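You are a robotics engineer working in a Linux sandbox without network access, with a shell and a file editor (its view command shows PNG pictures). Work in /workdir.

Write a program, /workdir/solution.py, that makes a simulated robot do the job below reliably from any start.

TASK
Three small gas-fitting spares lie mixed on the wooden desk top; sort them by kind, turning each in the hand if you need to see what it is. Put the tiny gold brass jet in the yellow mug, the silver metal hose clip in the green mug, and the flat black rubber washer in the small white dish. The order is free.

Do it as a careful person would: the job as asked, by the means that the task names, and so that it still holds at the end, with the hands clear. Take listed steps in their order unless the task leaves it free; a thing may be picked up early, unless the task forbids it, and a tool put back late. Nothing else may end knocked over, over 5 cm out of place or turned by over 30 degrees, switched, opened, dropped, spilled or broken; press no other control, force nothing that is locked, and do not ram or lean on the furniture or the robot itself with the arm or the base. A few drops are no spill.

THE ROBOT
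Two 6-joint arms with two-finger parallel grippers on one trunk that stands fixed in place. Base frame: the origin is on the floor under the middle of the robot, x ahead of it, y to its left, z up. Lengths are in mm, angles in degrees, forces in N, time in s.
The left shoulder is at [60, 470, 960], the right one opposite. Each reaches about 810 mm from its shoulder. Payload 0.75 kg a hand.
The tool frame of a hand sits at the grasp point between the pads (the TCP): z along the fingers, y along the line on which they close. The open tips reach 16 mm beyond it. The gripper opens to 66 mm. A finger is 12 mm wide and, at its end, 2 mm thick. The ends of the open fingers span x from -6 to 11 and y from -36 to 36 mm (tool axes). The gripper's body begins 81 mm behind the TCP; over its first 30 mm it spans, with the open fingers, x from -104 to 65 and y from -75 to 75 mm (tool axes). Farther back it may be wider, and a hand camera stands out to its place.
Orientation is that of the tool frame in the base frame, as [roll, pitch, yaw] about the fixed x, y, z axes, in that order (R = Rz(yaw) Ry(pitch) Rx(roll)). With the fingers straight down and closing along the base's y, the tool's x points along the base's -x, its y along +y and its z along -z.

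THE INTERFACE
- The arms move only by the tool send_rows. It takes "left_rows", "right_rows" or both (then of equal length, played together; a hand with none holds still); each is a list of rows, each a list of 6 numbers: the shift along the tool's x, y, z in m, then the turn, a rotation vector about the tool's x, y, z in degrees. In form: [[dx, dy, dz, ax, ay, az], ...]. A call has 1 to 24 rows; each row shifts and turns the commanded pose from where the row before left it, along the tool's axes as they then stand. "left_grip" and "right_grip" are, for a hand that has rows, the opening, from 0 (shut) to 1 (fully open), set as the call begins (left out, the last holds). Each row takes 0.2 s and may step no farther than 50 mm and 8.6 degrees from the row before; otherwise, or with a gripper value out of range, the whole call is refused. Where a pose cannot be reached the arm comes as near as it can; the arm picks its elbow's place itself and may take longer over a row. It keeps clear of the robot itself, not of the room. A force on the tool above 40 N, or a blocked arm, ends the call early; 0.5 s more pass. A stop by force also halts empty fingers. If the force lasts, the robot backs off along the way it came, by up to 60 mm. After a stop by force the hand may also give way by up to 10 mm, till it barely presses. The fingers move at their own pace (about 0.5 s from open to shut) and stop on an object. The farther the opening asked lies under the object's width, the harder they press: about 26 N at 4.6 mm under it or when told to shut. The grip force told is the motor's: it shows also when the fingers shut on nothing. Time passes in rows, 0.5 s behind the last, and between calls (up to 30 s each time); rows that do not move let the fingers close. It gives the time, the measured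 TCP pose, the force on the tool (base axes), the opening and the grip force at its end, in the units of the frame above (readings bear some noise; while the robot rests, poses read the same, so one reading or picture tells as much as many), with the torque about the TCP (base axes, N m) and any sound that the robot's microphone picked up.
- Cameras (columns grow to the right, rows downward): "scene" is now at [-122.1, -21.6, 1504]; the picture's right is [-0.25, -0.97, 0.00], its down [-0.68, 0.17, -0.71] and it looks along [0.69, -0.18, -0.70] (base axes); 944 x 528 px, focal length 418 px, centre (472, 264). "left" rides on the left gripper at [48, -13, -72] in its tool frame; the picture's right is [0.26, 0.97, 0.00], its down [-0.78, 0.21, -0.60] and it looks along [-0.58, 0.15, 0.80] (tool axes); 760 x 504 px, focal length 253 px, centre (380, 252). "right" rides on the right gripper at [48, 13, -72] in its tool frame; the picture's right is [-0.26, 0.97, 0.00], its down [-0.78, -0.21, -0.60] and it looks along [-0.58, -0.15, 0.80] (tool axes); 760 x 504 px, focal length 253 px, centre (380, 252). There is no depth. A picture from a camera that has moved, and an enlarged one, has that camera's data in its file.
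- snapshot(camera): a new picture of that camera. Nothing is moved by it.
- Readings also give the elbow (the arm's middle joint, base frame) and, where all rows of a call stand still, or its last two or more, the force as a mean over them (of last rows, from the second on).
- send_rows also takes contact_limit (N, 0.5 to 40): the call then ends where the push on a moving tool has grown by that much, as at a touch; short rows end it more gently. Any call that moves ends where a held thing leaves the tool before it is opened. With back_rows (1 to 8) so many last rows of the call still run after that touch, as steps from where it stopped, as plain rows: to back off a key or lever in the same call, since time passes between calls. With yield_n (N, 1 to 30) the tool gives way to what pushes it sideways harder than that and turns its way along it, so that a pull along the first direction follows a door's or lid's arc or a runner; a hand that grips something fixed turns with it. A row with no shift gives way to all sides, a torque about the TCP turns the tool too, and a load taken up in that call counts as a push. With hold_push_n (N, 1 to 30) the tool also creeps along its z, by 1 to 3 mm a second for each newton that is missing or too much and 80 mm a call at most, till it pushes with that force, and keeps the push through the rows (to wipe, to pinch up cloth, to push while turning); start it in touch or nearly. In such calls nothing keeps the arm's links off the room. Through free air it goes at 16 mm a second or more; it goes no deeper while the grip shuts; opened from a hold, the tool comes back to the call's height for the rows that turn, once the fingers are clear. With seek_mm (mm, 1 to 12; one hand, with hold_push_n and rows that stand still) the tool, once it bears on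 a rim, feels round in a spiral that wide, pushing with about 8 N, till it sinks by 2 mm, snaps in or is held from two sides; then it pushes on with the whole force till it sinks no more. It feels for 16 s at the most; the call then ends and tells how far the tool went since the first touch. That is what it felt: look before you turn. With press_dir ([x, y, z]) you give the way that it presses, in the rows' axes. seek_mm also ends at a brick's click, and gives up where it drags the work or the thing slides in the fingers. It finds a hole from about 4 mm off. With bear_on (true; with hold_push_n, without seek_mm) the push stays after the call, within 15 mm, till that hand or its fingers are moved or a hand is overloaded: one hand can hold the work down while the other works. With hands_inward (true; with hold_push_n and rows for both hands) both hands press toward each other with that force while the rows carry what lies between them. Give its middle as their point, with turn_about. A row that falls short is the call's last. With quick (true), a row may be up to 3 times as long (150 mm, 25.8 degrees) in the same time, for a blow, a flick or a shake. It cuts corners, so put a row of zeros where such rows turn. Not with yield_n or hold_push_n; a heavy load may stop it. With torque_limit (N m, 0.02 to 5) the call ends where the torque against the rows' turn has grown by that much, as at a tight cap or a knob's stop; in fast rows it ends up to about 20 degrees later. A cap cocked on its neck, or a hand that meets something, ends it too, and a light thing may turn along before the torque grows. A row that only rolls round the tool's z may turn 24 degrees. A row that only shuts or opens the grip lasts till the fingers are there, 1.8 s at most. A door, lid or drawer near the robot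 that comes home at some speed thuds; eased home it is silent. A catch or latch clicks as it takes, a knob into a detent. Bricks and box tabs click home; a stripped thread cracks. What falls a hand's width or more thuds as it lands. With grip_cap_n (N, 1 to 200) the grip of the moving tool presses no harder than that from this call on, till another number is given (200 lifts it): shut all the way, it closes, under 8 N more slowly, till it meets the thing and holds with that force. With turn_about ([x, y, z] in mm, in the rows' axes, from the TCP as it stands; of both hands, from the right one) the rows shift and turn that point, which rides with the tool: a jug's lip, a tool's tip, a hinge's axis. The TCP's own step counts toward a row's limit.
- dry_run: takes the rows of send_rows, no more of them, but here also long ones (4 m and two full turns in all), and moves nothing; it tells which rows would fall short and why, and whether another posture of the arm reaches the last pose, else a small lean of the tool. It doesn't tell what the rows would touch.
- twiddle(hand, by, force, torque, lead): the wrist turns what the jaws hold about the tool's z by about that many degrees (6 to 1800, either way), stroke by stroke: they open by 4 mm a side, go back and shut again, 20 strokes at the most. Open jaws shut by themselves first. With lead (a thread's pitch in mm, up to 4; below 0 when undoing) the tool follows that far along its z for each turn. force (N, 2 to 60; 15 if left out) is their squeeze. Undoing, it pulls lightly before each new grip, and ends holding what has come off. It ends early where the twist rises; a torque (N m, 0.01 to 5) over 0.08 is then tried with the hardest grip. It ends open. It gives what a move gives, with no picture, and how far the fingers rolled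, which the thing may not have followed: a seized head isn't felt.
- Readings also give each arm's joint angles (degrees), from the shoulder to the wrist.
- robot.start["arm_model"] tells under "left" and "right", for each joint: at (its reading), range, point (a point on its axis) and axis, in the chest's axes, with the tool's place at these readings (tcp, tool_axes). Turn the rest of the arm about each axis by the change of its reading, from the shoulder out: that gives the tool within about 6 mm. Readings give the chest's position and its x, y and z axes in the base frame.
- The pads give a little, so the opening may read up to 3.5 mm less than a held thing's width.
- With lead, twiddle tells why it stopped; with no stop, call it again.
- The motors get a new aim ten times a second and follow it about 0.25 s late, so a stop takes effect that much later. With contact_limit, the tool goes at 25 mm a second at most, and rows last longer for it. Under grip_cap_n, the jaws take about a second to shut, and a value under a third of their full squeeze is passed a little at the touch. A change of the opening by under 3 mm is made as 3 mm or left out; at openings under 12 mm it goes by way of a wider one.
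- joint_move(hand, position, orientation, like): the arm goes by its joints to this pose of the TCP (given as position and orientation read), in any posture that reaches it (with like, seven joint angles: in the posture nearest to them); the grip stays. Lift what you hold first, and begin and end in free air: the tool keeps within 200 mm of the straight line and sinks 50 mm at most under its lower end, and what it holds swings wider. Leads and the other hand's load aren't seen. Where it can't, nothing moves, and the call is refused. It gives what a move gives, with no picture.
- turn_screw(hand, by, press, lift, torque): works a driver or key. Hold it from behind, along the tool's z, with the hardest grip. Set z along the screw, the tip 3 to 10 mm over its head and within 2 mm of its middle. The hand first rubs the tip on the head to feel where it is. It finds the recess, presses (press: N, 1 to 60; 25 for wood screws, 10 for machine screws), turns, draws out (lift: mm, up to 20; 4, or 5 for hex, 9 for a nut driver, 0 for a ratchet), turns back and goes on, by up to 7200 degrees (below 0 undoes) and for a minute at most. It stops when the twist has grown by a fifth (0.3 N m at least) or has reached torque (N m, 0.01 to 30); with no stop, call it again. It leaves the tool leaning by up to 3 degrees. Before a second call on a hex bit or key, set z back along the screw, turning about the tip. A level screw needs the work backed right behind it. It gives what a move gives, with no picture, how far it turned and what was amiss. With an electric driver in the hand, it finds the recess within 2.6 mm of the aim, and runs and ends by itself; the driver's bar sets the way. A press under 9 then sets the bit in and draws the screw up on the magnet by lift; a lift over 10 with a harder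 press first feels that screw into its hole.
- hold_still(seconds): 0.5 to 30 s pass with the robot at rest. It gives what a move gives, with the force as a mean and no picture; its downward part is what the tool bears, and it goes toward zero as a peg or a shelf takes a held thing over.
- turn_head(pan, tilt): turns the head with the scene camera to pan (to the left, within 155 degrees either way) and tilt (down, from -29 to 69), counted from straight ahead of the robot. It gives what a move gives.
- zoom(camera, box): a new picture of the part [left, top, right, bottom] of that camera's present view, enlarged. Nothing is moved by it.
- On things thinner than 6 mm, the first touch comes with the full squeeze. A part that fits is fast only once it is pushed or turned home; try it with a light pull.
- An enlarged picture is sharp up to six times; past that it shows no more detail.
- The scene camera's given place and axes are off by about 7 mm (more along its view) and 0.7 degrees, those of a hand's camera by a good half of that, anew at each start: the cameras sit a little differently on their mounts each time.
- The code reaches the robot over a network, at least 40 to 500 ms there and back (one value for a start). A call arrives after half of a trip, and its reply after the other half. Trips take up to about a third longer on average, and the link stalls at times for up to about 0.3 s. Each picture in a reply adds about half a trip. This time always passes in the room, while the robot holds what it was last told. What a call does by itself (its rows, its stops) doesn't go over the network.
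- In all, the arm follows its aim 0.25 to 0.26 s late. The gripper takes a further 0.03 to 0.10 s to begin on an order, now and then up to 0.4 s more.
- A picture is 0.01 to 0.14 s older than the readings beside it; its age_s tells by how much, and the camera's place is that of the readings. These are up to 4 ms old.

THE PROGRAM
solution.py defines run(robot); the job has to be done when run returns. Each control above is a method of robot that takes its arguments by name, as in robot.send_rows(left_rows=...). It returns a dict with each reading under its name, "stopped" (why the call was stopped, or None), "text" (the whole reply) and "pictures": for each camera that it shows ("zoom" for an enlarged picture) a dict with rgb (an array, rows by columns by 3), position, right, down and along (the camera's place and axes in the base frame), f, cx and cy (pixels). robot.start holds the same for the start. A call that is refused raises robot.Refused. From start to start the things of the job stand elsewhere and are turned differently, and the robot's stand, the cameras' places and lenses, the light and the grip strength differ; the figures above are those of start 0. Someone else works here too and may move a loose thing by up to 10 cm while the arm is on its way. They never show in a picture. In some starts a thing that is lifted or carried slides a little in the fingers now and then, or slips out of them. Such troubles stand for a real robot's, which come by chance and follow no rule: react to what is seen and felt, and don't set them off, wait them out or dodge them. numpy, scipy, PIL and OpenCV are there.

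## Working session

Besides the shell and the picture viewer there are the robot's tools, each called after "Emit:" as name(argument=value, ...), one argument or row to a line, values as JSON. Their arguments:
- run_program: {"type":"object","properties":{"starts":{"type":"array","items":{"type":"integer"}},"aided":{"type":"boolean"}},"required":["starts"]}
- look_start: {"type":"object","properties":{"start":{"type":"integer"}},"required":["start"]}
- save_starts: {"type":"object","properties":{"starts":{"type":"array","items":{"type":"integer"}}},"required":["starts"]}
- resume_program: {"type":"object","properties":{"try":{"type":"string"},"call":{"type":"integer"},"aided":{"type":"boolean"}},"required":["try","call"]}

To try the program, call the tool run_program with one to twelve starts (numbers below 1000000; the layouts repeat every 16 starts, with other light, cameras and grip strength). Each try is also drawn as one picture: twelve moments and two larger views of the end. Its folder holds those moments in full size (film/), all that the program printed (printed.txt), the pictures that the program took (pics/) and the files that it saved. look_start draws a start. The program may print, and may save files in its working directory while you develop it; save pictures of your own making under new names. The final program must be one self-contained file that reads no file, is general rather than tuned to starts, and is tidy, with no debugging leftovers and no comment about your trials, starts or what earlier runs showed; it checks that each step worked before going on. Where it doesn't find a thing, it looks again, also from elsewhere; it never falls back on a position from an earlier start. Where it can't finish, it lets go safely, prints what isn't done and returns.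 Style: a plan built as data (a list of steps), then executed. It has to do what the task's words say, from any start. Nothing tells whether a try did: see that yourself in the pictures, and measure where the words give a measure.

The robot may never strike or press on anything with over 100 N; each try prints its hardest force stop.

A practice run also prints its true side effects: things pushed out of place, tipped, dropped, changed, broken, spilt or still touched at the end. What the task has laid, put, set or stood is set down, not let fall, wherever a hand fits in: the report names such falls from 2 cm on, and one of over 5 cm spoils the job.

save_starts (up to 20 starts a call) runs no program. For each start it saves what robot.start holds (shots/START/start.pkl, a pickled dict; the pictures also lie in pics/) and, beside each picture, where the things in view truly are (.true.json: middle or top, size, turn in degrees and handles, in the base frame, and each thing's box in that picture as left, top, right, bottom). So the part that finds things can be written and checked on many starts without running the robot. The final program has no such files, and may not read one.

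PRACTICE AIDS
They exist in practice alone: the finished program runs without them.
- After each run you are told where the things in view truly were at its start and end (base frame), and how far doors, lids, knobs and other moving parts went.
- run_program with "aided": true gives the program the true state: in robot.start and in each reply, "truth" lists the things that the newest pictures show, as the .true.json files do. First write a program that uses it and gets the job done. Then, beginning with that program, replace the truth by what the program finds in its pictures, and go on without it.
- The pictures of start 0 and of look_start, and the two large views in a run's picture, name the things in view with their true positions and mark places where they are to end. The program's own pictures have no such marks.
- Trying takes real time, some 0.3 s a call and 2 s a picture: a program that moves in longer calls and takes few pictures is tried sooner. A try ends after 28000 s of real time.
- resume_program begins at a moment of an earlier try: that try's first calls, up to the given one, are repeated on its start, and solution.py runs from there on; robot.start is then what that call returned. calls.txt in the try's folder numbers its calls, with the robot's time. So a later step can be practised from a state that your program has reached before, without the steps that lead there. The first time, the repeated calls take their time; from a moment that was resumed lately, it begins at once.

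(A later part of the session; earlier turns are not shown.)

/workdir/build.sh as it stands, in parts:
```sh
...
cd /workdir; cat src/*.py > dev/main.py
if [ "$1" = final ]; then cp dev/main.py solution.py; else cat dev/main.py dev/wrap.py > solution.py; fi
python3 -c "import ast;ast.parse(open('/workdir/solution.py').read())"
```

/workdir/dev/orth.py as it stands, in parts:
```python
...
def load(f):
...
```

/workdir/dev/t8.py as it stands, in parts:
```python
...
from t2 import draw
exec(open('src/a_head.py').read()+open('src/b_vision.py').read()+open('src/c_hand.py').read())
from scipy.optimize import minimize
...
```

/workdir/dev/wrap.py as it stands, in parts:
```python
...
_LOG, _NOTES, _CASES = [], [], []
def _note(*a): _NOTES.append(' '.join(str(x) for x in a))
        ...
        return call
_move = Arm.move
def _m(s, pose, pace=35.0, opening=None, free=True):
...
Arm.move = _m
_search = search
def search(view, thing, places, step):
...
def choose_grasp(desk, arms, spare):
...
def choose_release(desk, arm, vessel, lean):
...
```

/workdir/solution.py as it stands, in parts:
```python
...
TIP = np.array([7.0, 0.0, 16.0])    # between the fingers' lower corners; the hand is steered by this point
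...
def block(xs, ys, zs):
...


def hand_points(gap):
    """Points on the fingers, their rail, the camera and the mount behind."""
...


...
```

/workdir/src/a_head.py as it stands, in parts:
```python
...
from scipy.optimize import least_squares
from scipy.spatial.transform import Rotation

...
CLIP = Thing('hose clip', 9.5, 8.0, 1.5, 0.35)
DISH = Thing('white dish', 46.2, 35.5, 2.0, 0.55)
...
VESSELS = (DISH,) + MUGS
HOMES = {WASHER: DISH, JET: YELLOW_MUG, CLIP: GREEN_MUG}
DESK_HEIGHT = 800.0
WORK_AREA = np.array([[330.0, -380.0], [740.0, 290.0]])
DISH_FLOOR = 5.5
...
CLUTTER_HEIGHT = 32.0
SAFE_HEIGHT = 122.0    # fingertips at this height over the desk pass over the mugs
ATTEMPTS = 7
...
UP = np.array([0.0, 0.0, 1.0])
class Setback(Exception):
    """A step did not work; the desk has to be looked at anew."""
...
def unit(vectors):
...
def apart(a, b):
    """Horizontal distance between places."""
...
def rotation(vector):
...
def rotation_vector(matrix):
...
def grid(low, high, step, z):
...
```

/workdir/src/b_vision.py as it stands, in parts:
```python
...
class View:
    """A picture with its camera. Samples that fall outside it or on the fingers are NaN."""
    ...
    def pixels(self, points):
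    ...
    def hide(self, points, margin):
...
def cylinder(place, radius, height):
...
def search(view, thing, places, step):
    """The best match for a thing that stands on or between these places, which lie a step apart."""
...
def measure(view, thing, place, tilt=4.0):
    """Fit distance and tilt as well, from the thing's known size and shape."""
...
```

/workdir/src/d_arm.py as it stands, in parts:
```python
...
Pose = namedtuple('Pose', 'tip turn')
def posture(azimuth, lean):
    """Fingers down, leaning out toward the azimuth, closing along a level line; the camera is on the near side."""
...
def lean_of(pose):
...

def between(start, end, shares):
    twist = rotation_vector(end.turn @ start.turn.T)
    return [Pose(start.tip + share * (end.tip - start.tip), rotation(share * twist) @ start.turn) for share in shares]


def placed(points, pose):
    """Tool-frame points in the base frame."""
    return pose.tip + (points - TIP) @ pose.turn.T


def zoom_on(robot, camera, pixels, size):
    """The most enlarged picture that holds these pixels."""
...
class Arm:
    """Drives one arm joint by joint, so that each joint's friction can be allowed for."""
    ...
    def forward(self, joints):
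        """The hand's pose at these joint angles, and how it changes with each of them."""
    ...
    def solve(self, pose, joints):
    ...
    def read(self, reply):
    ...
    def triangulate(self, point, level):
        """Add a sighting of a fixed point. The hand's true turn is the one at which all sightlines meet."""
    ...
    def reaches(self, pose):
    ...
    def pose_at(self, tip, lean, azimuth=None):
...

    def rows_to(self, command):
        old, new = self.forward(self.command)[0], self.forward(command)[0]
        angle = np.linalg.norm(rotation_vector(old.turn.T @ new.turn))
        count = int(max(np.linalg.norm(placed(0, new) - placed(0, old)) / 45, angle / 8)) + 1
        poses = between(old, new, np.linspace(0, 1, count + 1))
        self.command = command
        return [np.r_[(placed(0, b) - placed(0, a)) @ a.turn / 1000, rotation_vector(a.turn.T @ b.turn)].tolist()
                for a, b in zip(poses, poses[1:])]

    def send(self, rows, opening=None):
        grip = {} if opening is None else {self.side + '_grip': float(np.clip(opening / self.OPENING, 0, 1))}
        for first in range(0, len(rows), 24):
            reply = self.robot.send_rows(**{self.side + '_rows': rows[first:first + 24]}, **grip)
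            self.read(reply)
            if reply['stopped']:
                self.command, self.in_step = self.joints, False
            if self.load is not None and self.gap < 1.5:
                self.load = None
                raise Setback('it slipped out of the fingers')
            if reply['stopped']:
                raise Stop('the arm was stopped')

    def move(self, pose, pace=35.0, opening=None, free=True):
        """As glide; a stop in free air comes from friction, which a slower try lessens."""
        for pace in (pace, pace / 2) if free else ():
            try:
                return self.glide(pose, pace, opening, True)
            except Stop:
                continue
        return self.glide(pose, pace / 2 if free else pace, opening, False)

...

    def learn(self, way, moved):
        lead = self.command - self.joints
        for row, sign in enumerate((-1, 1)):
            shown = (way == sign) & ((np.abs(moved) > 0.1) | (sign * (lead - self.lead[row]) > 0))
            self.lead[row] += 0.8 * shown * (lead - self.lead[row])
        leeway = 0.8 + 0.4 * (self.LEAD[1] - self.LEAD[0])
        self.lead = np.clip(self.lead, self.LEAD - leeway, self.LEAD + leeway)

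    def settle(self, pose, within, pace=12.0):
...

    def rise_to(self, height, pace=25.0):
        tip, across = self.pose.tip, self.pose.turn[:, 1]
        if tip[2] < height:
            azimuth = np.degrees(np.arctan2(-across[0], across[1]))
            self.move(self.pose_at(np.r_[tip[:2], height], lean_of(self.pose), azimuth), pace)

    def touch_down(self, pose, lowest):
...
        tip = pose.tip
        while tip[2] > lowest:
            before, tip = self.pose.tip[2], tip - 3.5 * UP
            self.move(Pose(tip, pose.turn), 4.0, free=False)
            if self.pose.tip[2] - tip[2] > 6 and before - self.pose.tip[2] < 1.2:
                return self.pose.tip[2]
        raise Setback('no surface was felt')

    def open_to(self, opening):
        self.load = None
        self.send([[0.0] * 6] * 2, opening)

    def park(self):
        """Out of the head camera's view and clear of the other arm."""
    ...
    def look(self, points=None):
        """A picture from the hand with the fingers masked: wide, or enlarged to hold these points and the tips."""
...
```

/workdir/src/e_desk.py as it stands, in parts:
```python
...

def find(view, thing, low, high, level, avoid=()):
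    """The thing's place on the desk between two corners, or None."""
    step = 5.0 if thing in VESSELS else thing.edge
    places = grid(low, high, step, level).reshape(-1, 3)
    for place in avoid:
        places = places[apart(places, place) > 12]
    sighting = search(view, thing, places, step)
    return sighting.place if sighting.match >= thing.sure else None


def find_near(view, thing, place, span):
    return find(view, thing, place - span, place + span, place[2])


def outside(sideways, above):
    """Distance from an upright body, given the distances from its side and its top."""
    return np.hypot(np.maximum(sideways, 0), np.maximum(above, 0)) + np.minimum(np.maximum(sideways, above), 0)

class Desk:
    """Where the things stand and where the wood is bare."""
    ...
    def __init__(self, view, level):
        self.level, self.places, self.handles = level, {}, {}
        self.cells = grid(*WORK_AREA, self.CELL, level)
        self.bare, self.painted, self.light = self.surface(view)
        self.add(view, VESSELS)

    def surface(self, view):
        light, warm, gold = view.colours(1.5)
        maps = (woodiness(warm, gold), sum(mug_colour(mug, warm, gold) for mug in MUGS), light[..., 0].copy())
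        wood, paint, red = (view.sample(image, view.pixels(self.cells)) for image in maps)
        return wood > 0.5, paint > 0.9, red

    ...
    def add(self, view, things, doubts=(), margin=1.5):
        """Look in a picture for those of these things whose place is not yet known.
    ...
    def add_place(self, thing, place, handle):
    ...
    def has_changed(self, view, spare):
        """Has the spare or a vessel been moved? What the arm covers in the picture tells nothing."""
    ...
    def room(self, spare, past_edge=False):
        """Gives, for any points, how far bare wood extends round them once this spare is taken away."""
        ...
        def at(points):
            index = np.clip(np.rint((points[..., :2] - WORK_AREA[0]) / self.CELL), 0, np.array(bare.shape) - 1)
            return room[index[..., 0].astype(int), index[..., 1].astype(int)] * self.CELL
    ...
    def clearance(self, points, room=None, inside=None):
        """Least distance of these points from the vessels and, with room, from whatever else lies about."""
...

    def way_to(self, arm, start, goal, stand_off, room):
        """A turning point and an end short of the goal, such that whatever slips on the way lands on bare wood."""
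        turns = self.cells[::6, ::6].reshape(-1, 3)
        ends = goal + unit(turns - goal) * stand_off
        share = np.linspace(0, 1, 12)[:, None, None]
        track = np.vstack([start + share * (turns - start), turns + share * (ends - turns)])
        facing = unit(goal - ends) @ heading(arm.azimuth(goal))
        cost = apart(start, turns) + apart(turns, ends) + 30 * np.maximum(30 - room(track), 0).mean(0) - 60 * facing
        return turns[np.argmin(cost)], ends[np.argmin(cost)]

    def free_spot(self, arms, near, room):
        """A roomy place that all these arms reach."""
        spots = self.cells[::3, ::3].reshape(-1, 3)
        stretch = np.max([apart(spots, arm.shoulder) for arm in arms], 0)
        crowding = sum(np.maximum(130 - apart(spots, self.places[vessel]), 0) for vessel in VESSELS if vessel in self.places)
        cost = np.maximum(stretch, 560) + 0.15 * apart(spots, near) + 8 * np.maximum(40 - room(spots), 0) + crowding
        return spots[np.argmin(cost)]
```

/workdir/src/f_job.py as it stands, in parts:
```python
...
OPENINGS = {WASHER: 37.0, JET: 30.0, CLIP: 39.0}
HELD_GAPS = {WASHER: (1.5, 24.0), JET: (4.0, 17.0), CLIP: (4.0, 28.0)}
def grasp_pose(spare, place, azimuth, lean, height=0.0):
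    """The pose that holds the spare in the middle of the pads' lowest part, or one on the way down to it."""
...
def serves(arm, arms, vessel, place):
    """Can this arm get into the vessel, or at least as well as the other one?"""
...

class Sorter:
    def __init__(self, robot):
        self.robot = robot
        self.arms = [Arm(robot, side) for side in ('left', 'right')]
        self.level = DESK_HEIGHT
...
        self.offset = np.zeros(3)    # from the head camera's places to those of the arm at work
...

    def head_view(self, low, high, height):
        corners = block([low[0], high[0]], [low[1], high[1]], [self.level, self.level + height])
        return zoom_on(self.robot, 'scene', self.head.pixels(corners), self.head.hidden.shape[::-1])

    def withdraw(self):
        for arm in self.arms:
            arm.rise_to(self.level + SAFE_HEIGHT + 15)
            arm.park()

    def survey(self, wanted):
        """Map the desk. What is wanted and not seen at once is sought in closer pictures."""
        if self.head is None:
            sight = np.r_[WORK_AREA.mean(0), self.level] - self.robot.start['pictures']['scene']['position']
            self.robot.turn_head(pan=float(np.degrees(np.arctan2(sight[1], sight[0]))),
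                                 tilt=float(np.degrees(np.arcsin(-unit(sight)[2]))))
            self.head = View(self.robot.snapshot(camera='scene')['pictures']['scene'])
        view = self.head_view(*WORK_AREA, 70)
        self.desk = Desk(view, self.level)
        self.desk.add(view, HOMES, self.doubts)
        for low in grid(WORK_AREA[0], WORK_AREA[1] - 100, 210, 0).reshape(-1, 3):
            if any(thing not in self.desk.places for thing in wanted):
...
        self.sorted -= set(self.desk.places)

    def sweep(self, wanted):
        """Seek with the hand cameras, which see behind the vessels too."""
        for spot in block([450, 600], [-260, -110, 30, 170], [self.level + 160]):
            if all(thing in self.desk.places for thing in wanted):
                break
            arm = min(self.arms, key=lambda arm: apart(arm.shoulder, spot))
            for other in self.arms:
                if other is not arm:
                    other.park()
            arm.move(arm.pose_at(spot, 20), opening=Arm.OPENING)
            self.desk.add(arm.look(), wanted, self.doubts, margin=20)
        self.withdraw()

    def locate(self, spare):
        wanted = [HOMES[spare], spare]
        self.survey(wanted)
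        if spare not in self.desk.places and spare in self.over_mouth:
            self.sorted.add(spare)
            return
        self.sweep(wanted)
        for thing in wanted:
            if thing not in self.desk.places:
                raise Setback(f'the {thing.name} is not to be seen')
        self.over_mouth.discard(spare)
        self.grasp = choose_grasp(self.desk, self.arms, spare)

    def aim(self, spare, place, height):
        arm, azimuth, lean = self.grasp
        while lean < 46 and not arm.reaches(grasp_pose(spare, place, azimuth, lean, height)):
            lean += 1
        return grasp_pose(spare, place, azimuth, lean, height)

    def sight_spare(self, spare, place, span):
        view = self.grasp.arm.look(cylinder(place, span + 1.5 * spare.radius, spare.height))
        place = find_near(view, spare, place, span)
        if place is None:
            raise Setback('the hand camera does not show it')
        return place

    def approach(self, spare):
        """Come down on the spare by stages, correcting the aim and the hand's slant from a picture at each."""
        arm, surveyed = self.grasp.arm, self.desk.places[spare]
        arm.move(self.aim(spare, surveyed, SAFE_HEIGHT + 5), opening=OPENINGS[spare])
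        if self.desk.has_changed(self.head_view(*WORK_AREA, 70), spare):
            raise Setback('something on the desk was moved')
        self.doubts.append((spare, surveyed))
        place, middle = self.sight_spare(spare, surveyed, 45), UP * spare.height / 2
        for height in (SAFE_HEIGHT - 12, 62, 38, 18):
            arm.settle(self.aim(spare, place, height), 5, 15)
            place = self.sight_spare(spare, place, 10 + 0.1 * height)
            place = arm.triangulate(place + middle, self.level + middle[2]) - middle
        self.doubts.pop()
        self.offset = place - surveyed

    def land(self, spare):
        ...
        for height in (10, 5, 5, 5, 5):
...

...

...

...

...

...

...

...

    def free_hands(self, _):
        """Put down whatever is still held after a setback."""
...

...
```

View /tmp/m.png

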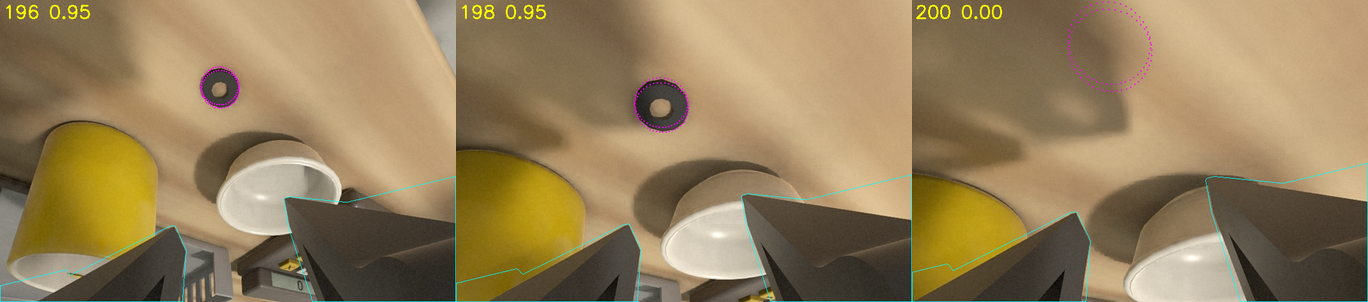

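```bash
cd /workdir && python3 - <<'E'
def sub(f,a,b):
    s=open(f).read(); assert s.count(a)==1,(f,a,s.count(a)); open(f,'w').write(s.replace(a,b))
def cut(f,a,b,new):
    s=open(f).read(); i=s.index(a); j=s.index(b,i) if b else len(s); open(f,'w').write(s[:i]+new+s[j:])
A,B,D,Ee,F=('src/a_head.py','src/b_vision.py','src/d_arm.py','src/e_desk.py','src/f_job.py')
sub(A,"import Rotation","import Rotation, Slerp")
sub(A,"8.0, 1.5, 0.35)","8.0, 1.5, 0.47)")
sub(A,"SAFE_HEIGHT = 122.0 ","CARRY_HEIGHT = 48.0    # fingertips at this height over the desk pass over the dish\nSAFE_HEIGHT = 122.0 ")
cut(D,"def between(","def placed",'''def azimuth_of(pose):
    return float(np.degrees(np.arctan2(-pose.turn[0, 1], pose.turn[1, 1])))


def eased(path, pace):
    """Poses along a path, one for each row, easing in and out; pace is the greatest step."""
    tips, turns = np.array([pose.tip for pose in path]), Rotation.from_matrix([pose.turn for pose in path])
    angles = np.degrees((turns[1:] * turns[:-1].inv()).magnitude())
    marks = np.r_[0, np.cumsum(np.maximum(np.linalg.norm(np.diff(tips, axis=0), axis=1), 5 * angles) + 1e-3)]
    ways = marks[-1] * np.sin(np.linspace(0, np.pi / 2, int(1.5 * marks[-1] / pace) + 3)[1:]) ** 2
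    points = np.stack([np.interp(ways, marks, line) for line in tips.T], -1)
    return [Pose(*pose) for pose in zip(points, Slerp(marks, turns)(ways).as_matrix())]


''')
cut(D,"    def rows_to","    def send",'''    def rows_to(self, command):
        poses = [self.forward(self.command)[0], self.forward(command)[0]]
        angle = np.linalg.norm(rotation_vector(poses[0].turn.T @ poses[1].turn))
        if np.linalg.norm(placed(0, poses[1]) - placed(0, poses[0])) > 45 or angle > 8:
            return self.rows_to((self.command + command) / 2) + self.rows_to(command)
        self.command = command
        shift = (placed(0, poses[1]) - placed(0, poses[0])) @ poses[0].turn / 1000
        return [np.r_[shift, rotation_vector(poses[0].turn.T @ poses[1].turn)].tolist()]

''')
s=open(D).read();a=s.index("    def rows_to");b=s.index("    def send")
s=s[:a]+s[a:b].replace("poses = [self.forward(self.command)[0], self.forward(command)[0]]\n        angle = np.linalg.norm(rotation_vector(poses[0].turn.T @ poses[1].turn))\n        if np.linalg.norm(placed(0, poses[1]) - placed(0, poses[0])) > 45 or angle > 8:","old, new = self.forward(self.command)[0], self.forward(command)[0]\n        shift, turn = (placed(0, new) - placed(0, old)) @ old.turn, rotation_vector(old.turn.T @ new.turn)\n        if np.linalg.norm(shift) > 45 or np.linalg.norm(turn) > 8:").replace("        shift = (placed(0, poses[1]) - placed(0, poses[0])) @ poses[0].turn / 1000\n        return [np.r_[shift, rotation_vector(poses[0].turn.T @ poses[1].turn)].tolist()]","        return [np.r_[shift / 1000, turn].tolist()]")+s[b:]
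open(D,'w').write(s)
cut(D,"    def move(self","    def learn",'''    def follow(self, path, pace, opening=None):
        """Move through free air. A stop there comes from the joints' friction, which a slower try lessens."""
        for pace in (pace, pace / 2, pace / 4):
            try:
                return self.glide(path, pace, opening, learn=True)
            except Stop:
                path = path[int(np.argmin([np.linalg.norm(pose.tip - self.pose.tip) for pose in path])):]
        raise Setback('the arm was stopped')

    def move(self, pose, pace=35.0, opening=None):
        self.follow([pose], pace, opening)

    def glide(self, path, pace, opening=None, learn=False):
        start = self.joints
        goal, aim, way, lead, rows = start, start, np.zeros(6), self.command - start, []
        for pose in eased([self.pose] + path, pace):
            goal = self.solve(pose, goal)
            turning = (np.abs(goal - aim) > 0.05) | (way * (goal - aim) > 0)
            way, aim = np.where(turning, np.sign(goal - aim), way), np.where(turning, goal, aim)
            lead = np.select([way < 0, way > 0], self.lead, lead)
            rows += self.rows_to(aim + lead)
        self.send(rows + [[0.0] * 6], opening)
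        if learn and self.in_step and pace <= 30 and len(path) == 1:
            self.learn(way, self.joints - start)

''')
cut(D,"    def rise_to","    def open_to",'''    def rise_to(self, height, pace=25.0):
        if self.pose.tip[2] < height:
            self.move(self.pose_at(np.r_[self.pose.tip[:2], height], lean_of(self.pose), azimuth_of(self.pose)), pace)

    def touch_down(self, pose, surface):
        """Sink from a pose in short steps until the hand stays behind; it is left pressing lightly."""
        tip = pose.tip
        while tip[2] > surface - 25:
            before, tip = self.pose.tip[2], tip - 3.5 * UP
            self.glide([Pose(tip, pose.turn)], 4.0)
            if self.pose.tip[2] - tip[2] > 5.5 and before - self.pose.tip[2] < 1.2:
                if self.pose.tip[2] > surface + 14:
                    raise Setback('something is in the way')
                self.glide([Pose(np.r_[tip[:2], self.pose.tip[2] - 3], pose.turn)], 4.0)
                return self.pose.tip[2]
        raise Setback('no surface was felt')

''')
# ---- desk
cut(Ee,"def find(","def find_near",'''def find(view, thing, low, high, level, avoid=()):
    """The thing's place on the desk between two corners, or None."""
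    step = 5.0 if thing in VESSELS else thing.edge
    places = grid(low, high, step, level).reshape(-1, 3)
    for place in avoid:
        places = places[apart(places, place) > 12]
    sighting = search(view, thing, places, step)
    if sighting.match < thing.sure:
        return None
    lookalike = find_near(view, WASHER, sighting.place, 9) if thing == CLIP and len(avoid) < 12 else None
    if lookalike is not None:
        view.hide(cylinder(lookalike, WASHER.radius, WASHER.height), 1.5)
        return find(view, thing, low, high, level, avoid)
    return sighting.place


'''.replace(" and len(avoid) < 12",""))
sub(Ee,"self.level, self.places, self.handles = level, {}, {}","self.level, self.places, self.handles, self.offset = level, {}, {}, np.zeros(3)")
sub(Ee,"    def surface(self",'''    def shift(self, error):
        """Move the whole map, so that it agrees with what the arm at work has found."""
        self.cells, self.level, self.offset = self.cells + error, self.level + error[2], self.offset + error
        self.places = {thing: place + error for thing, place in self.places.items()}

    def update(self, view):
        """Take over the places of vessels that a new head picture shows elsewhere."""
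        view.place = view.place + self.offset
        now = Desk(view, self.level)
        for vessel, place in now.places.items():
            if vessel not in self.places or apart(place, self.places[vessel]) > 8:
                self.add_place(vessel, place, now.handles.get(vessel))

    def surface(self''')
sub(Ee,"np.rint((points[..., :2] - WORK_AREA[0]) / self.CELL)","np.rint((points - self.cells[0, 0])[..., :2] / self.CELL)")
cut(Ee,"    def way_to","    def free_spot",'''    def track(self, start, goal, room):
        """Points of a way with one bend, such that whatever slips on it lands on bare wood."""
        bends = self.cells[::6, ::6].reshape(-1, 3)
        share = np.linspace(0, 1, 13)[1:, None, None]
        tracks = np.vstack([start + share * (bends - start), bends + share * (goal - bends)])
        steps = apart(tracks, np.vstack([0 * tracks[:1] + start, tracks[:-1]]))
        cost = steps * (1 + np.maximum(35 - room(tracks), 0) * (apart(tracks, goal) > 80) / 10)
        return tracks[:, np.argmin(cost.sum(0))]

    def route(self, arm, spare, end):
        """Poses from where the hand is to an end pose, each as low as the things in the way allow."""
        start, hand = arm.pose, np.vstack([hand_points(arm.gap), arm.load])
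        points = self.track(start.tip, end.tip, self.room(spare))
        shares = np.cumsum(apart(points, np.vstack([start.tip, points[:-1]])) + 1e-3)
        swivel = (azimuth_of(end) - azimuth_of(start) + 180) % 360 - 180
        margin = np.minimum(18, self.clearance(placed(hand, start)) + 0.2 * shares - 1)
        path = []
        for point, share, least in zip(points, shares / shares[-1], margin):
            lean = lean_of(start) + share * (lean_of(end) - lean_of(start))
            for height in np.arange(CARRY_HEIGHT, SAFE_HEIGHT + 20, 6):
                pose = arm.pose_at(np.r_[point[:2], self.level + height], lean, azimuth_of(start) + share * swivel)
                if self.clearance(placed(hand, pose) + 8 * UP) > least:
                    break
            path.append(pose)
        path = [start] + path[:-1] + [end]
        heights = [max(pose.tip[2] for pose in path[max(index - 1, 0):index + 2]) for index in range(len(path))]
        return [arm.lifted(pose, height) for pose, height in zip(path, heights)] + [end]

''')
sub(Ee,"np.maximum(stretch, 560) + 0.15 * apart(spots, near) + 8 * np.maximum(40 - room(spots), 0)","np.maximum(stretch, 600) + 0.15 * apart(spots, near) + 4 * np.maximum(60 - room(spots), 0)")
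cut(D,"    def rise_to","    def touch_down",'''    def lifted(self, pose, height):
        return self.pose_at(np.r_[pose.tip[:2], height], lean_of(pose), azimuth_of(pose))

    def rise_to(self, height, pace=25.0):
        if self.pose.tip[2] < height:
            self.move(self.lifted(self.pose, height), pace)

''')
cut(F,"class Sorter:",None,'''class Sorter:
    def __init__(self, robot):
        self.robot = robot
        self.arms = [Arm(robot, side) for side in ('left', 'right')]
        self.head = self.desk = self.grasp = self.held = self.entry = self.deepest = None
        self.sorted, self.over_mouth, self.doubts = set(), set(), []

    def head_view(self, low=WORK_AREA[0], high=WORK_AREA[1], height=70):
        if self.head is None:
            sight = np.r_[WORK_AREA.mean(0), DESK_HEIGHT] - self.robot.start['pictures']['scene']['position']
            self.robot.turn_head(pan=float(np.degrees(np.arctan2(sight[1], sight[0]))),
                                 tilt=float(np.degrees(np.arcsin(-unit(sight)[2]))))
            self.head = View(self.robot.snapshot(camera='scene')['pictures']['scene'])
        corners = block([low[0], high[0]], [low[1], high[1]], [DESK_HEIGHT, DESK_HEIGHT + height])
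        return zoom_on(self.robot, 'scene', self.head.pixels(corners), self.head.hidden.shape[::-1])

    def withdraw(self):
        for arm in self.arms:
            arm.rise_to(DESK_HEIGHT + SAFE_HEIGHT + 15)
            arm.park()

    def survey(self, wanted):
        """Map the desk. What is wanted and not seen at once is sought in closer pictures."""
        view = self.head_view()
        self.desk = Desk(view, DESK_HEIGHT)
        self.desk.add(view, HOMES, self.doubts)
        for low in grid(WORK_AREA[0], WORK_AREA[1] - 100, 210, 0).reshape(-1, 3):
            if any(thing not in self.desk.places for thing in wanted):
                self.desk.add(self.head_view(low - 15, low + 235, 15), wanted, self.doubts)
        self.sorted -= set(self.desk.places)

    def sweep(self, wanted):
        """Seek with the hand cameras, which see behind the vessels too."""
        for spot in block([450, 600], [-260, -110, 30, 170], [DESK_HEIGHT + 160]):
            if all(thing in self.desk.places for thing in wanted):
                break
            arm = min(self.arms, key=lambda arm: apart(arm.shoulder, spot))
            for other in self.arms:
                if other is not arm:
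                    other.park()
            arm.move(arm.pose_at(spot, 20), opening=Arm.OPENING)
            self.desk.add(arm.look(), wanted, self.doubts, margin=20)
        self.withdraw()

    def locate(self, spare):
        wanted = [HOMES[spare], spare]
        self.survey(wanted)
        if spare not in self.desk.places and spare in self.over_mouth:
            self.sorted.add(spare)
            return
        self.sweep(wanted)
        for thing in wanted:
            if thing not in self.desk.places:
                raise Setback(f'the {thing.name} is not to be seen')
        self.over_mouth.discard(spare)
        self.grasp = choose_grasp(self.desk, self.arms, spare)

    def aim(self, spare, place, height):
        arm, azimuth, lean = self.grasp
        while lean < 46 and not arm.reaches(grasp_pose(spare, place, azimuth, lean, height)):
            lean += 1
        return grasp_pose(spare, place, azimuth, lean, height)

    def sight_spare(self, spare, place, span):
        view = self.grasp.arm.look(cylinder(place, max(span, 10) + 1.5 * spare.radius, spare.height))
        place = find_near(view, spare, place, span)
        if place is None:
            raise Setback('the hand camera does not show it')
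        return place

    def approach(self, spare):
        """Come down on the spare by stages, correcting the aim and the hand's slant from a picture at each."""
        arm, surveyed = self.grasp.arm, self.desk.places[spare]
        arm.move(self.aim(spare, surveyed, SAFE_HEIGHT + 5), opening=OPENINGS[spare])
        if self.desk.has_changed(self.head_view(), spare):
            raise Setback('something on the desk was moved')
        self.doubts.append((spare, surveyed))
        place, middle = self.sight_spare(spare, surveyed, 45), UP * spare.height / 2
        for height in (SAFE_HEIGHT - 12, 62, 38, 18):
            arm.settle(self.aim(spare, place, height), 5, 15)
            place = self.sight_spare(spare, place, 7 + 0.12 * height)
            place = arm.triangulate(place + middle, DESK_HEIGHT + middle[2]) - middle
        self.doubts.pop()
        self.desk.shift(place - surveyed)

    def land(self, spare):
        """Stand the fingertips on the desk on either side of the spare."""
        arm, place = self.grasp.arm, self.desk.places[spare].copy()
        slack = 1.8 if spare == WASHER else 2.5
        for height in (10, 5, 5, 5, 5):
            above = self.aim(spare, place, height)
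            arm.settle(above, 1.5, 8)
            place[2] = arm.touch_down(above, place[2])
            place = self.sight_spare(spare, place, 9)
            error = (self.aim(spare, place, 0).tip - arm.pose.tip) @ rotation([0, 0, self.grasp.azimuth])
            if abs(error[0]) < slack and abs(error[1]) < 3.5:
                self.desk.shift(place - self.desk.places[spare])
                return
            arm.glide([Pose(arm.pose.tip + 6 * UP, above.turn)], 5)
        raise Setback('the fingers could not be set round it')

    def grip(self, spare):
        arm = self.grasp.arm
        middle = (self.desk.places[spare] - arm.pose.tip) @ arm.pose.turn * [1, 0, 1]
        arm.open_to(0)
        least, most = HELD_GAPS[spare]
        if not least < arm.gap < most:
            arm.open_to(OPENINGS[spare])
            raise Setback('the fingers did not close on it')
        self.held = spare
        arm.load = TIP + middle + cylinder(np.zeros(3), spare.radius + 1, spare.height) @ arm.pose.turn

    def travel(self, spare, end):
        arm = self.grasp.arm
        path = self.desk.route(arm, spare, end)
        arm.rise_to(self.desk.level + 15, 8)
        arm.follow(path, 24)

    def set_aside(self, spare, arms):
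        """Hold the spare over a free spot that these arms reach."""
        arm = self.grasp.arm
        spot = self.desk.free_spot(arms, arm.pose.tip, self.desk.room(spare))
        self.travel(spare, arm.pose_at(spot + 14 * UP, self.grasp.lean))

    def set_down(self, spare, arms):
        arm = self.grasp.arm
        self.set_aside(spare, arms)
        arm.touch_down(arm.pose, self.desk.level)
        arm.open_to(OPENINGS[spare])

    def sight_vessel(self, vessel):
        """Measure the vessel from the hand; gives how far its rim lies from where it was thought to, or None."""
        expected, view = self.desk.places[vessel], self.grasp.arm.look()
        for span in (25, 115):
            place = find_near(view, vessel, expected, span)
            if place is not None:
                fit = measure(view, vessel, place)
                return fit.place + (fit.axis - UP) * vessel.height - expected
        return None

    def carry(self, spare):
        """Bring the spare over its vessel, or to the other arm if only that one reaches the vessel."""
        arm, vessel, desk = self.grasp.arm, HOMES[spare], self.desk
        for _ in range(4):
            desk.update(self.head_view())
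            if not serves(arm, self.arms, vessel, desk.places[vessel]):
                self.set_down(spare, self.arms)
                raise Setback('it was put down for the other hand')
            self.entry, self.deepest = choose_release(desk, arm, vessel, self.grasp.lean)
            self.travel(spare, Pose(self.entry.tip + 6 * UP, self.entry.turn))
            error = self.sight_vessel(vessel)
            if error is None:
                self.set_aside(spare, [arm])
            elif np.linalg.norm(error) > 25:
                desk.add_place(vessel, desk.places[vessel] + error * [1, 1, 0], desk.handles.get(vessel))
            else:
                desk.shift(error)
                self.entry, self.deepest = (Pose(pose.tip + error, pose.turn) for pose in (self.entry, self.deepest))
                return
        raise Setback(f'the {vessel.name} is not where it was')

    def put(self, spare):
        """Lower the spare into its vessel and let go."""
        arm = self.grasp.arm
        self.over_mouth.add(spare)
        arm.settle(self.entry, 3)
        if HOMES[spare] == DISH:
            above = Pose(self.deepest.tip + 6 * UP, self.deepest.turn)
            arm.move(above, 8)
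            arm.touch_down(above, self.deepest.tip[2])
        else:
            arm.glide([self.deepest], 8)
        arm.open_to(arm.gap + 9)
        arm.move(self.entry, 10)

    def confirm(self, spare):
        """The washer has to show in the dish; what went into a mug has to be gone from the fingers."""
        arm, vessel = self.grasp.arm, HOMES[spare]
        if vessel == DISH:
            self.sight_spare(spare, self.desk.places[vessel] + UP * DISH_FLOOR, 30)
        else:
            arm.open_to(0)
            if arm.gap > 1.5:
                arm.open_to(OPENINGS[spare])
                raise Setback('it stuck to the fingers')
        self.sorted.add(spare)

'''+open(F).read()[open(F).read().index("    def free_hands"):])
W='dev/wrap.py'
cut(W,"_move = Arm.move","_search = search",'''_glide = Arm.glide
def _m(s, path, pace, opening=None, learn=False):
    p0 = s.pose.tip; pose = path[-1]
    if len(path) > 1: _note('  PATH', ' '.join('%d,%d,%d' % tuple(p.tip - 800 * UP) for p in path[::2]))
    _glide(s, path, pace, opening, learn)
    _note('  move#%d' % (len(_LOG) - 1), s.side[0], 'to', pose.tip, 'd', pose.tip - p0, 'off', s.pose.tip - pose.tip, 'rot', rotation_vector(s.pose.turn @ pose.turn.T), 'gap', s.gap, 'F', np.array(_LOG[-1][2][s.side + '_ft_force']), 'lag', np.array2string(s.command - s.joints, precision=2))
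Arm.glide = _m
''')
E
./build.sh; cat > dev/t9.py <<'E'
import sys,pickle,time; sys.path.insert(0,'dev')
from orth import load, mont
exec(open('solution.py').read())
class R: start=pickle.load(open('shots/11/start.pkl','rb'))
arms=[Arm(R,s) for s in ('left','right')]
for f in ('runs/006_start1/log.pkl','runs/006_start11/log.pkl'):
    D=load(f);v=View(D['scenezoom']['pic']);d=Desk(v,800);d.add(v,HOMES);_NOTES.clear()
    for sp in HOMES:
        g=choose_grasp(d,arms,sp);a=g.arm;a.pose=grasp_pose(sp,d.places[sp],g.azimuth,g.lean);a.joints=a.command=a.solve(a.pose,a.solve(a.pose,a.joints))
        a.load=TIP+cylinder(np.zeros(3),11,3)@posture(g.azimuth,g.lean);a.gap=OPENINGS[sp]-18
        e,_=choose_release(d,a,HOMES[sp],g.lean);t=time.time();p=d.route(a,sp,Pose(e.tip+6*UP,e.turn))
        _note('%.2f'%(time.time()-t),' '.join('%d,%d,%d/%d'%(*(q.tip-800*UP),lean_of(q)) for q in p[::3]),len(eased([a.pose]+p,24)),d.free_spot(arms,d.places[sp],d.room(sp)))
        a.send=lambda rows,o=None:_note(len(rows),np.abs(rows).max(0)*[1e3,1e3,1e3,1,1,1]);_glide(a,p,24)
    print('\n'.join(_NOTES))
E
python3 dev/t9.py
```

```text
  GRASP left swivel 0 lean 9 clear 17.1 handles [0, 174]
  RELEASE lean 18 entry [ 0.   0.  43.5] deep [0.  0.  5.5]
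0.01 468,114,48/8 483,107,48/10 498,101,48/12 513,94,48/14 528,88,48/15 532,85,48/16 536,83,48/16 540,81,48/17 545,79,49/18 10 [438.  -2. 800.]
11 [18.5  7.2 29.7  0.2  3.   0.8]
  GRASP right swivel -75 lean 9 clear 18.1 handles [0, 174]
  RELEASE lean 37 entry [-15.2 -12.3 109. ] deep [ 0.  0. 83.]
0.02 420,-86,48/8 433,-70,48/12 447,-53,48/15 460,-36,48/18 474,-20,48/21 499,-28,48/25 525,-36,102/29 551,-44,114/33 577,-52,115/37 29 [438.  -2. 800.]
30 [18.7 13.1 27.8  2.9  2.6  4.1]
  GRASP right swivel -60 lean 24 clear 12.6 handles [0, 174]
  RELEASE lean 5 entry [ -6.   -4.1 109. ] deep [-3.2 -2.2 71. ]
0.04 484,-68,48/24 486,-74,48/22 488,-80,54/21 490,-86,72/20 492,-92,102/19 497,-109,108/15 502,-126,108/12 507,-143,114/8 512,-161,115/4 23 [438.  -2. 800.]
24 [16.  10.8 27.3  2.5  3.5  4.3]
  GRASP left swivel 0 lean 9 clear 32.5 handles [0, 0]
  RELEASE lean 32 entry [-2.3  1.9 43.5] deep [-2.3  1.9  5.5]
0.01 498,97,48/8 519,86,48/14 540,74,48/19 561,63,54/25 582,52,54/30 583,51,54/30 584,50,54/31 585,49,54/31 586,48,54/32 12 [483.  -2. 800.]
13 [17.1  4.2 30.9  0.3  4.4  0.4]
  GRASP right swivel -30 lean 21 clear 16.3 handles [0, 0]
  RELEASE lean 46 entry [-16.7 -11.9 109. ] deep [ 1.9  1.3 87. ]
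0.02 556,-119,48/21 558,-116,48/21 560,-114,48/22 562,-112,48/23 564,-110,48/24 578,-98,48/29 593,-87,108/35 608,-76,114/40 623,-65,115/46 19 [483.  -2. 800.]
20 [18.6  5.3 28.5  1.9  2.8  3.1]
  GRASP right swivel -15 lean 30 clear 17.7 handles [0, 0]
  RELEASE lean 27 entry [-11.6  -6.2 109. ] deep [ 1.9  1.  79. ]
0.03 560,-42,48/29 565,-55,48/29 571,-67,48/29 576,-79,48/29 582,-92,60/28 591,-111,108/28 600,-131,108/27 609,-150,108/27 618,-170,115/26 16 [483.  -2. 800.]
17 [24.5 21.9 27.2  0.9  2.8  0.5]
```

```bash
cd /workdir && ls -la && wc -l src/*.py && cat build.sh && cat src/a_head.py
```

```text
total 100
drwxr-xr-x  9 agent agent  4096 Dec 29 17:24 .
drwxr-xr-x 22 root  root   4096 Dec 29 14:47 ..
-rwxr-xr-x  1 agent agent   226 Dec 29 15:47 build.sh
drwxr-xr-x  2 agent agent  4096 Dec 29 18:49 dev
drwxr-xr-x  2 agent agent  4096 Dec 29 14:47 pics
drwxr-xr-x 19 agent agent  4096 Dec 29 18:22 runs
drwxr-xr-x 18 agent agent  4096 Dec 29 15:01 shots
-rw-r--r--  1 agent agent 58442 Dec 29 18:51 solution.py
drwxr-xr-x  2 agent agent  4096 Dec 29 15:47 src
drwxr-xr-x  2 agent agent  4096 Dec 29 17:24 src_v1
drwxr-xr-x  3 agent agent  4096 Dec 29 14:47 start0
   96 src/a_head.py
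  246 src/b_vision.py
   55 src/c_hand.py
  260 src/d_arm.py
  165 src/e_desk.py
  298 src/f_job.py
 1120 total
#!/bin/sh
cd /workdir; cat src/*.py > dev/main.py
if [ "$1" = final ]; then cp dev/main.py solution.py; else cat dev/main.py dev/wrap.py > solution.py; fi
python3 -c "import ast;ast.parse(open('/workdir/solution.py').read())"
"""Sort three gas-fitting spares: washer to the dish, jet to the yellow mug, clip to the green mug.

The head camera maps the desk. The hand cameras then measure each thing relative to the fingertips,
because the arm's own readings are too coarse for parts this small. Lengths are in mm, angles in degrees.
"""
from collections import namedtuple

import cv2
import numpy as np
from scipy.optimize import least_squares
from scipy.spatial.transform import Rotation, Slerp

# radius, height: outer size. edge: half the width over which its outline is compared.
# sure: the least match at which it counts as seen.
Thing = namedtuple('Thing', 'name radius height edge sure')
WASHER = Thing('rubber washer', 10.8, 3.0, 1.5, 0.6)
JET = Thing('brass jet', 7.0, 13.0, 2.0, 0.45)
CLIP = Thing('hose clip', 9.5, 8.0, 1.5, 0.47)
DISH = Thing('white dish', 46.2, 35.5, 2.0, 0.55)
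YELLOW_MUG = Thing('yellow mug', 39.2, 95.0, 2.0, 0.35)
GREEN_MUG = Thing('green mug', 39.2, 95.0, 2.0, 0.35)
MUGS = (YELLOW_MUG, GREEN_MUG)
VESSELS = (DISH,) + MUGS
HOMES = {WASHER: DISH, JET: YELLOW_MUG, CLIP: GREEN_MUG}

DESK_HEIGHT = 800.0
WORK_AREA = np.array([[330.0, -380.0], [740.0, 290.0]])
DISH_FLOOR = 5.5
RIM_WIDTH = 4.0
CLUTTER_HEIGHT = 32.0
CARRY_HEIGHT = 48.0    # fingertips at this height over the desk pass over the dish
SAFE_HEIGHT = 122.0    # fingertips at this height over the desk pass over the mugs
ATTEMPTS = 7
# Heights and distances from the mug's axis.
MUG_PROFILE = np.array([[2.5, 35.0], [12.0, 37.5], [95.0, 39.2]])
HANDLE = np.array([[82, 50], [82, 57], [79, 63], [74, 68], [62, 72], [48, 72], [32, 66], [21, 59], [14, 50]], float)
UP = np.array([0.0, 0.0, 1.0])


class Setback(Exception):
    """A step did not work; the desk has to be looked at anew."""


class Stop(Setback):
    """The robot ended a move early."""


# ---------------------------------------------------------------- geometry

def unit(vectors):
    return vectors / (np.linalg.norm(vectors, axis=-1, keepdims=True) + 1e-9)


def apart(a, b):
    """Horizontal distance between places."""
    return np.linalg.norm(np.asarray(a)[..., :2] - np.asarray(b)[..., :2], axis=-1)


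def heading(azimuth):
    angle = np.radians(azimuth)
    return np.stack([np.cos(angle), np.sin(angle), np.zeros_like(angle)], -1)


def rotation(vector):
    return cv2.Rodrigues(np.radians(np.asarray(vector, float)))[0]


def rotation_vector(matrix):
    return Rotation.from_matrix(matrix).as_rotvec(degrees=True)


def grid(low, high, step, z):
    x, y = np.meshgrid(np.arange(low[0], high[0], step), np.arange(low[1], high[1], step), indexing='ij')
    return np.dstack([x, y, np.full_like(x, z)])


def ramp(values, low, high):
    return np.clip((values - low) / (high - low), 0, 1)


def maximise(score, start, spread, rounds=10, count=240):
    """Cross-entropy search. score rates a whole array of trials at once."""
    random = np.random.default_rng(0)
    mean = best = np.array(start, float)
    root = np.diag(spread)
    for _ in range(rounds):
        trials = mean + random.standard_normal((count, len(mean))) @ root
        trials[0] = best
        values = score(trials)
        elite = trials[np.argsort(-values)[:count // 8]]
        steps = elite - mean
        root = np.linalg.cholesky(steps.T @ steps / len(steps) + 1e-8 * np.eye(len(mean))).T
        best, mean = elite[0], elite.mean(0)
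    return best, float(values.max())
```

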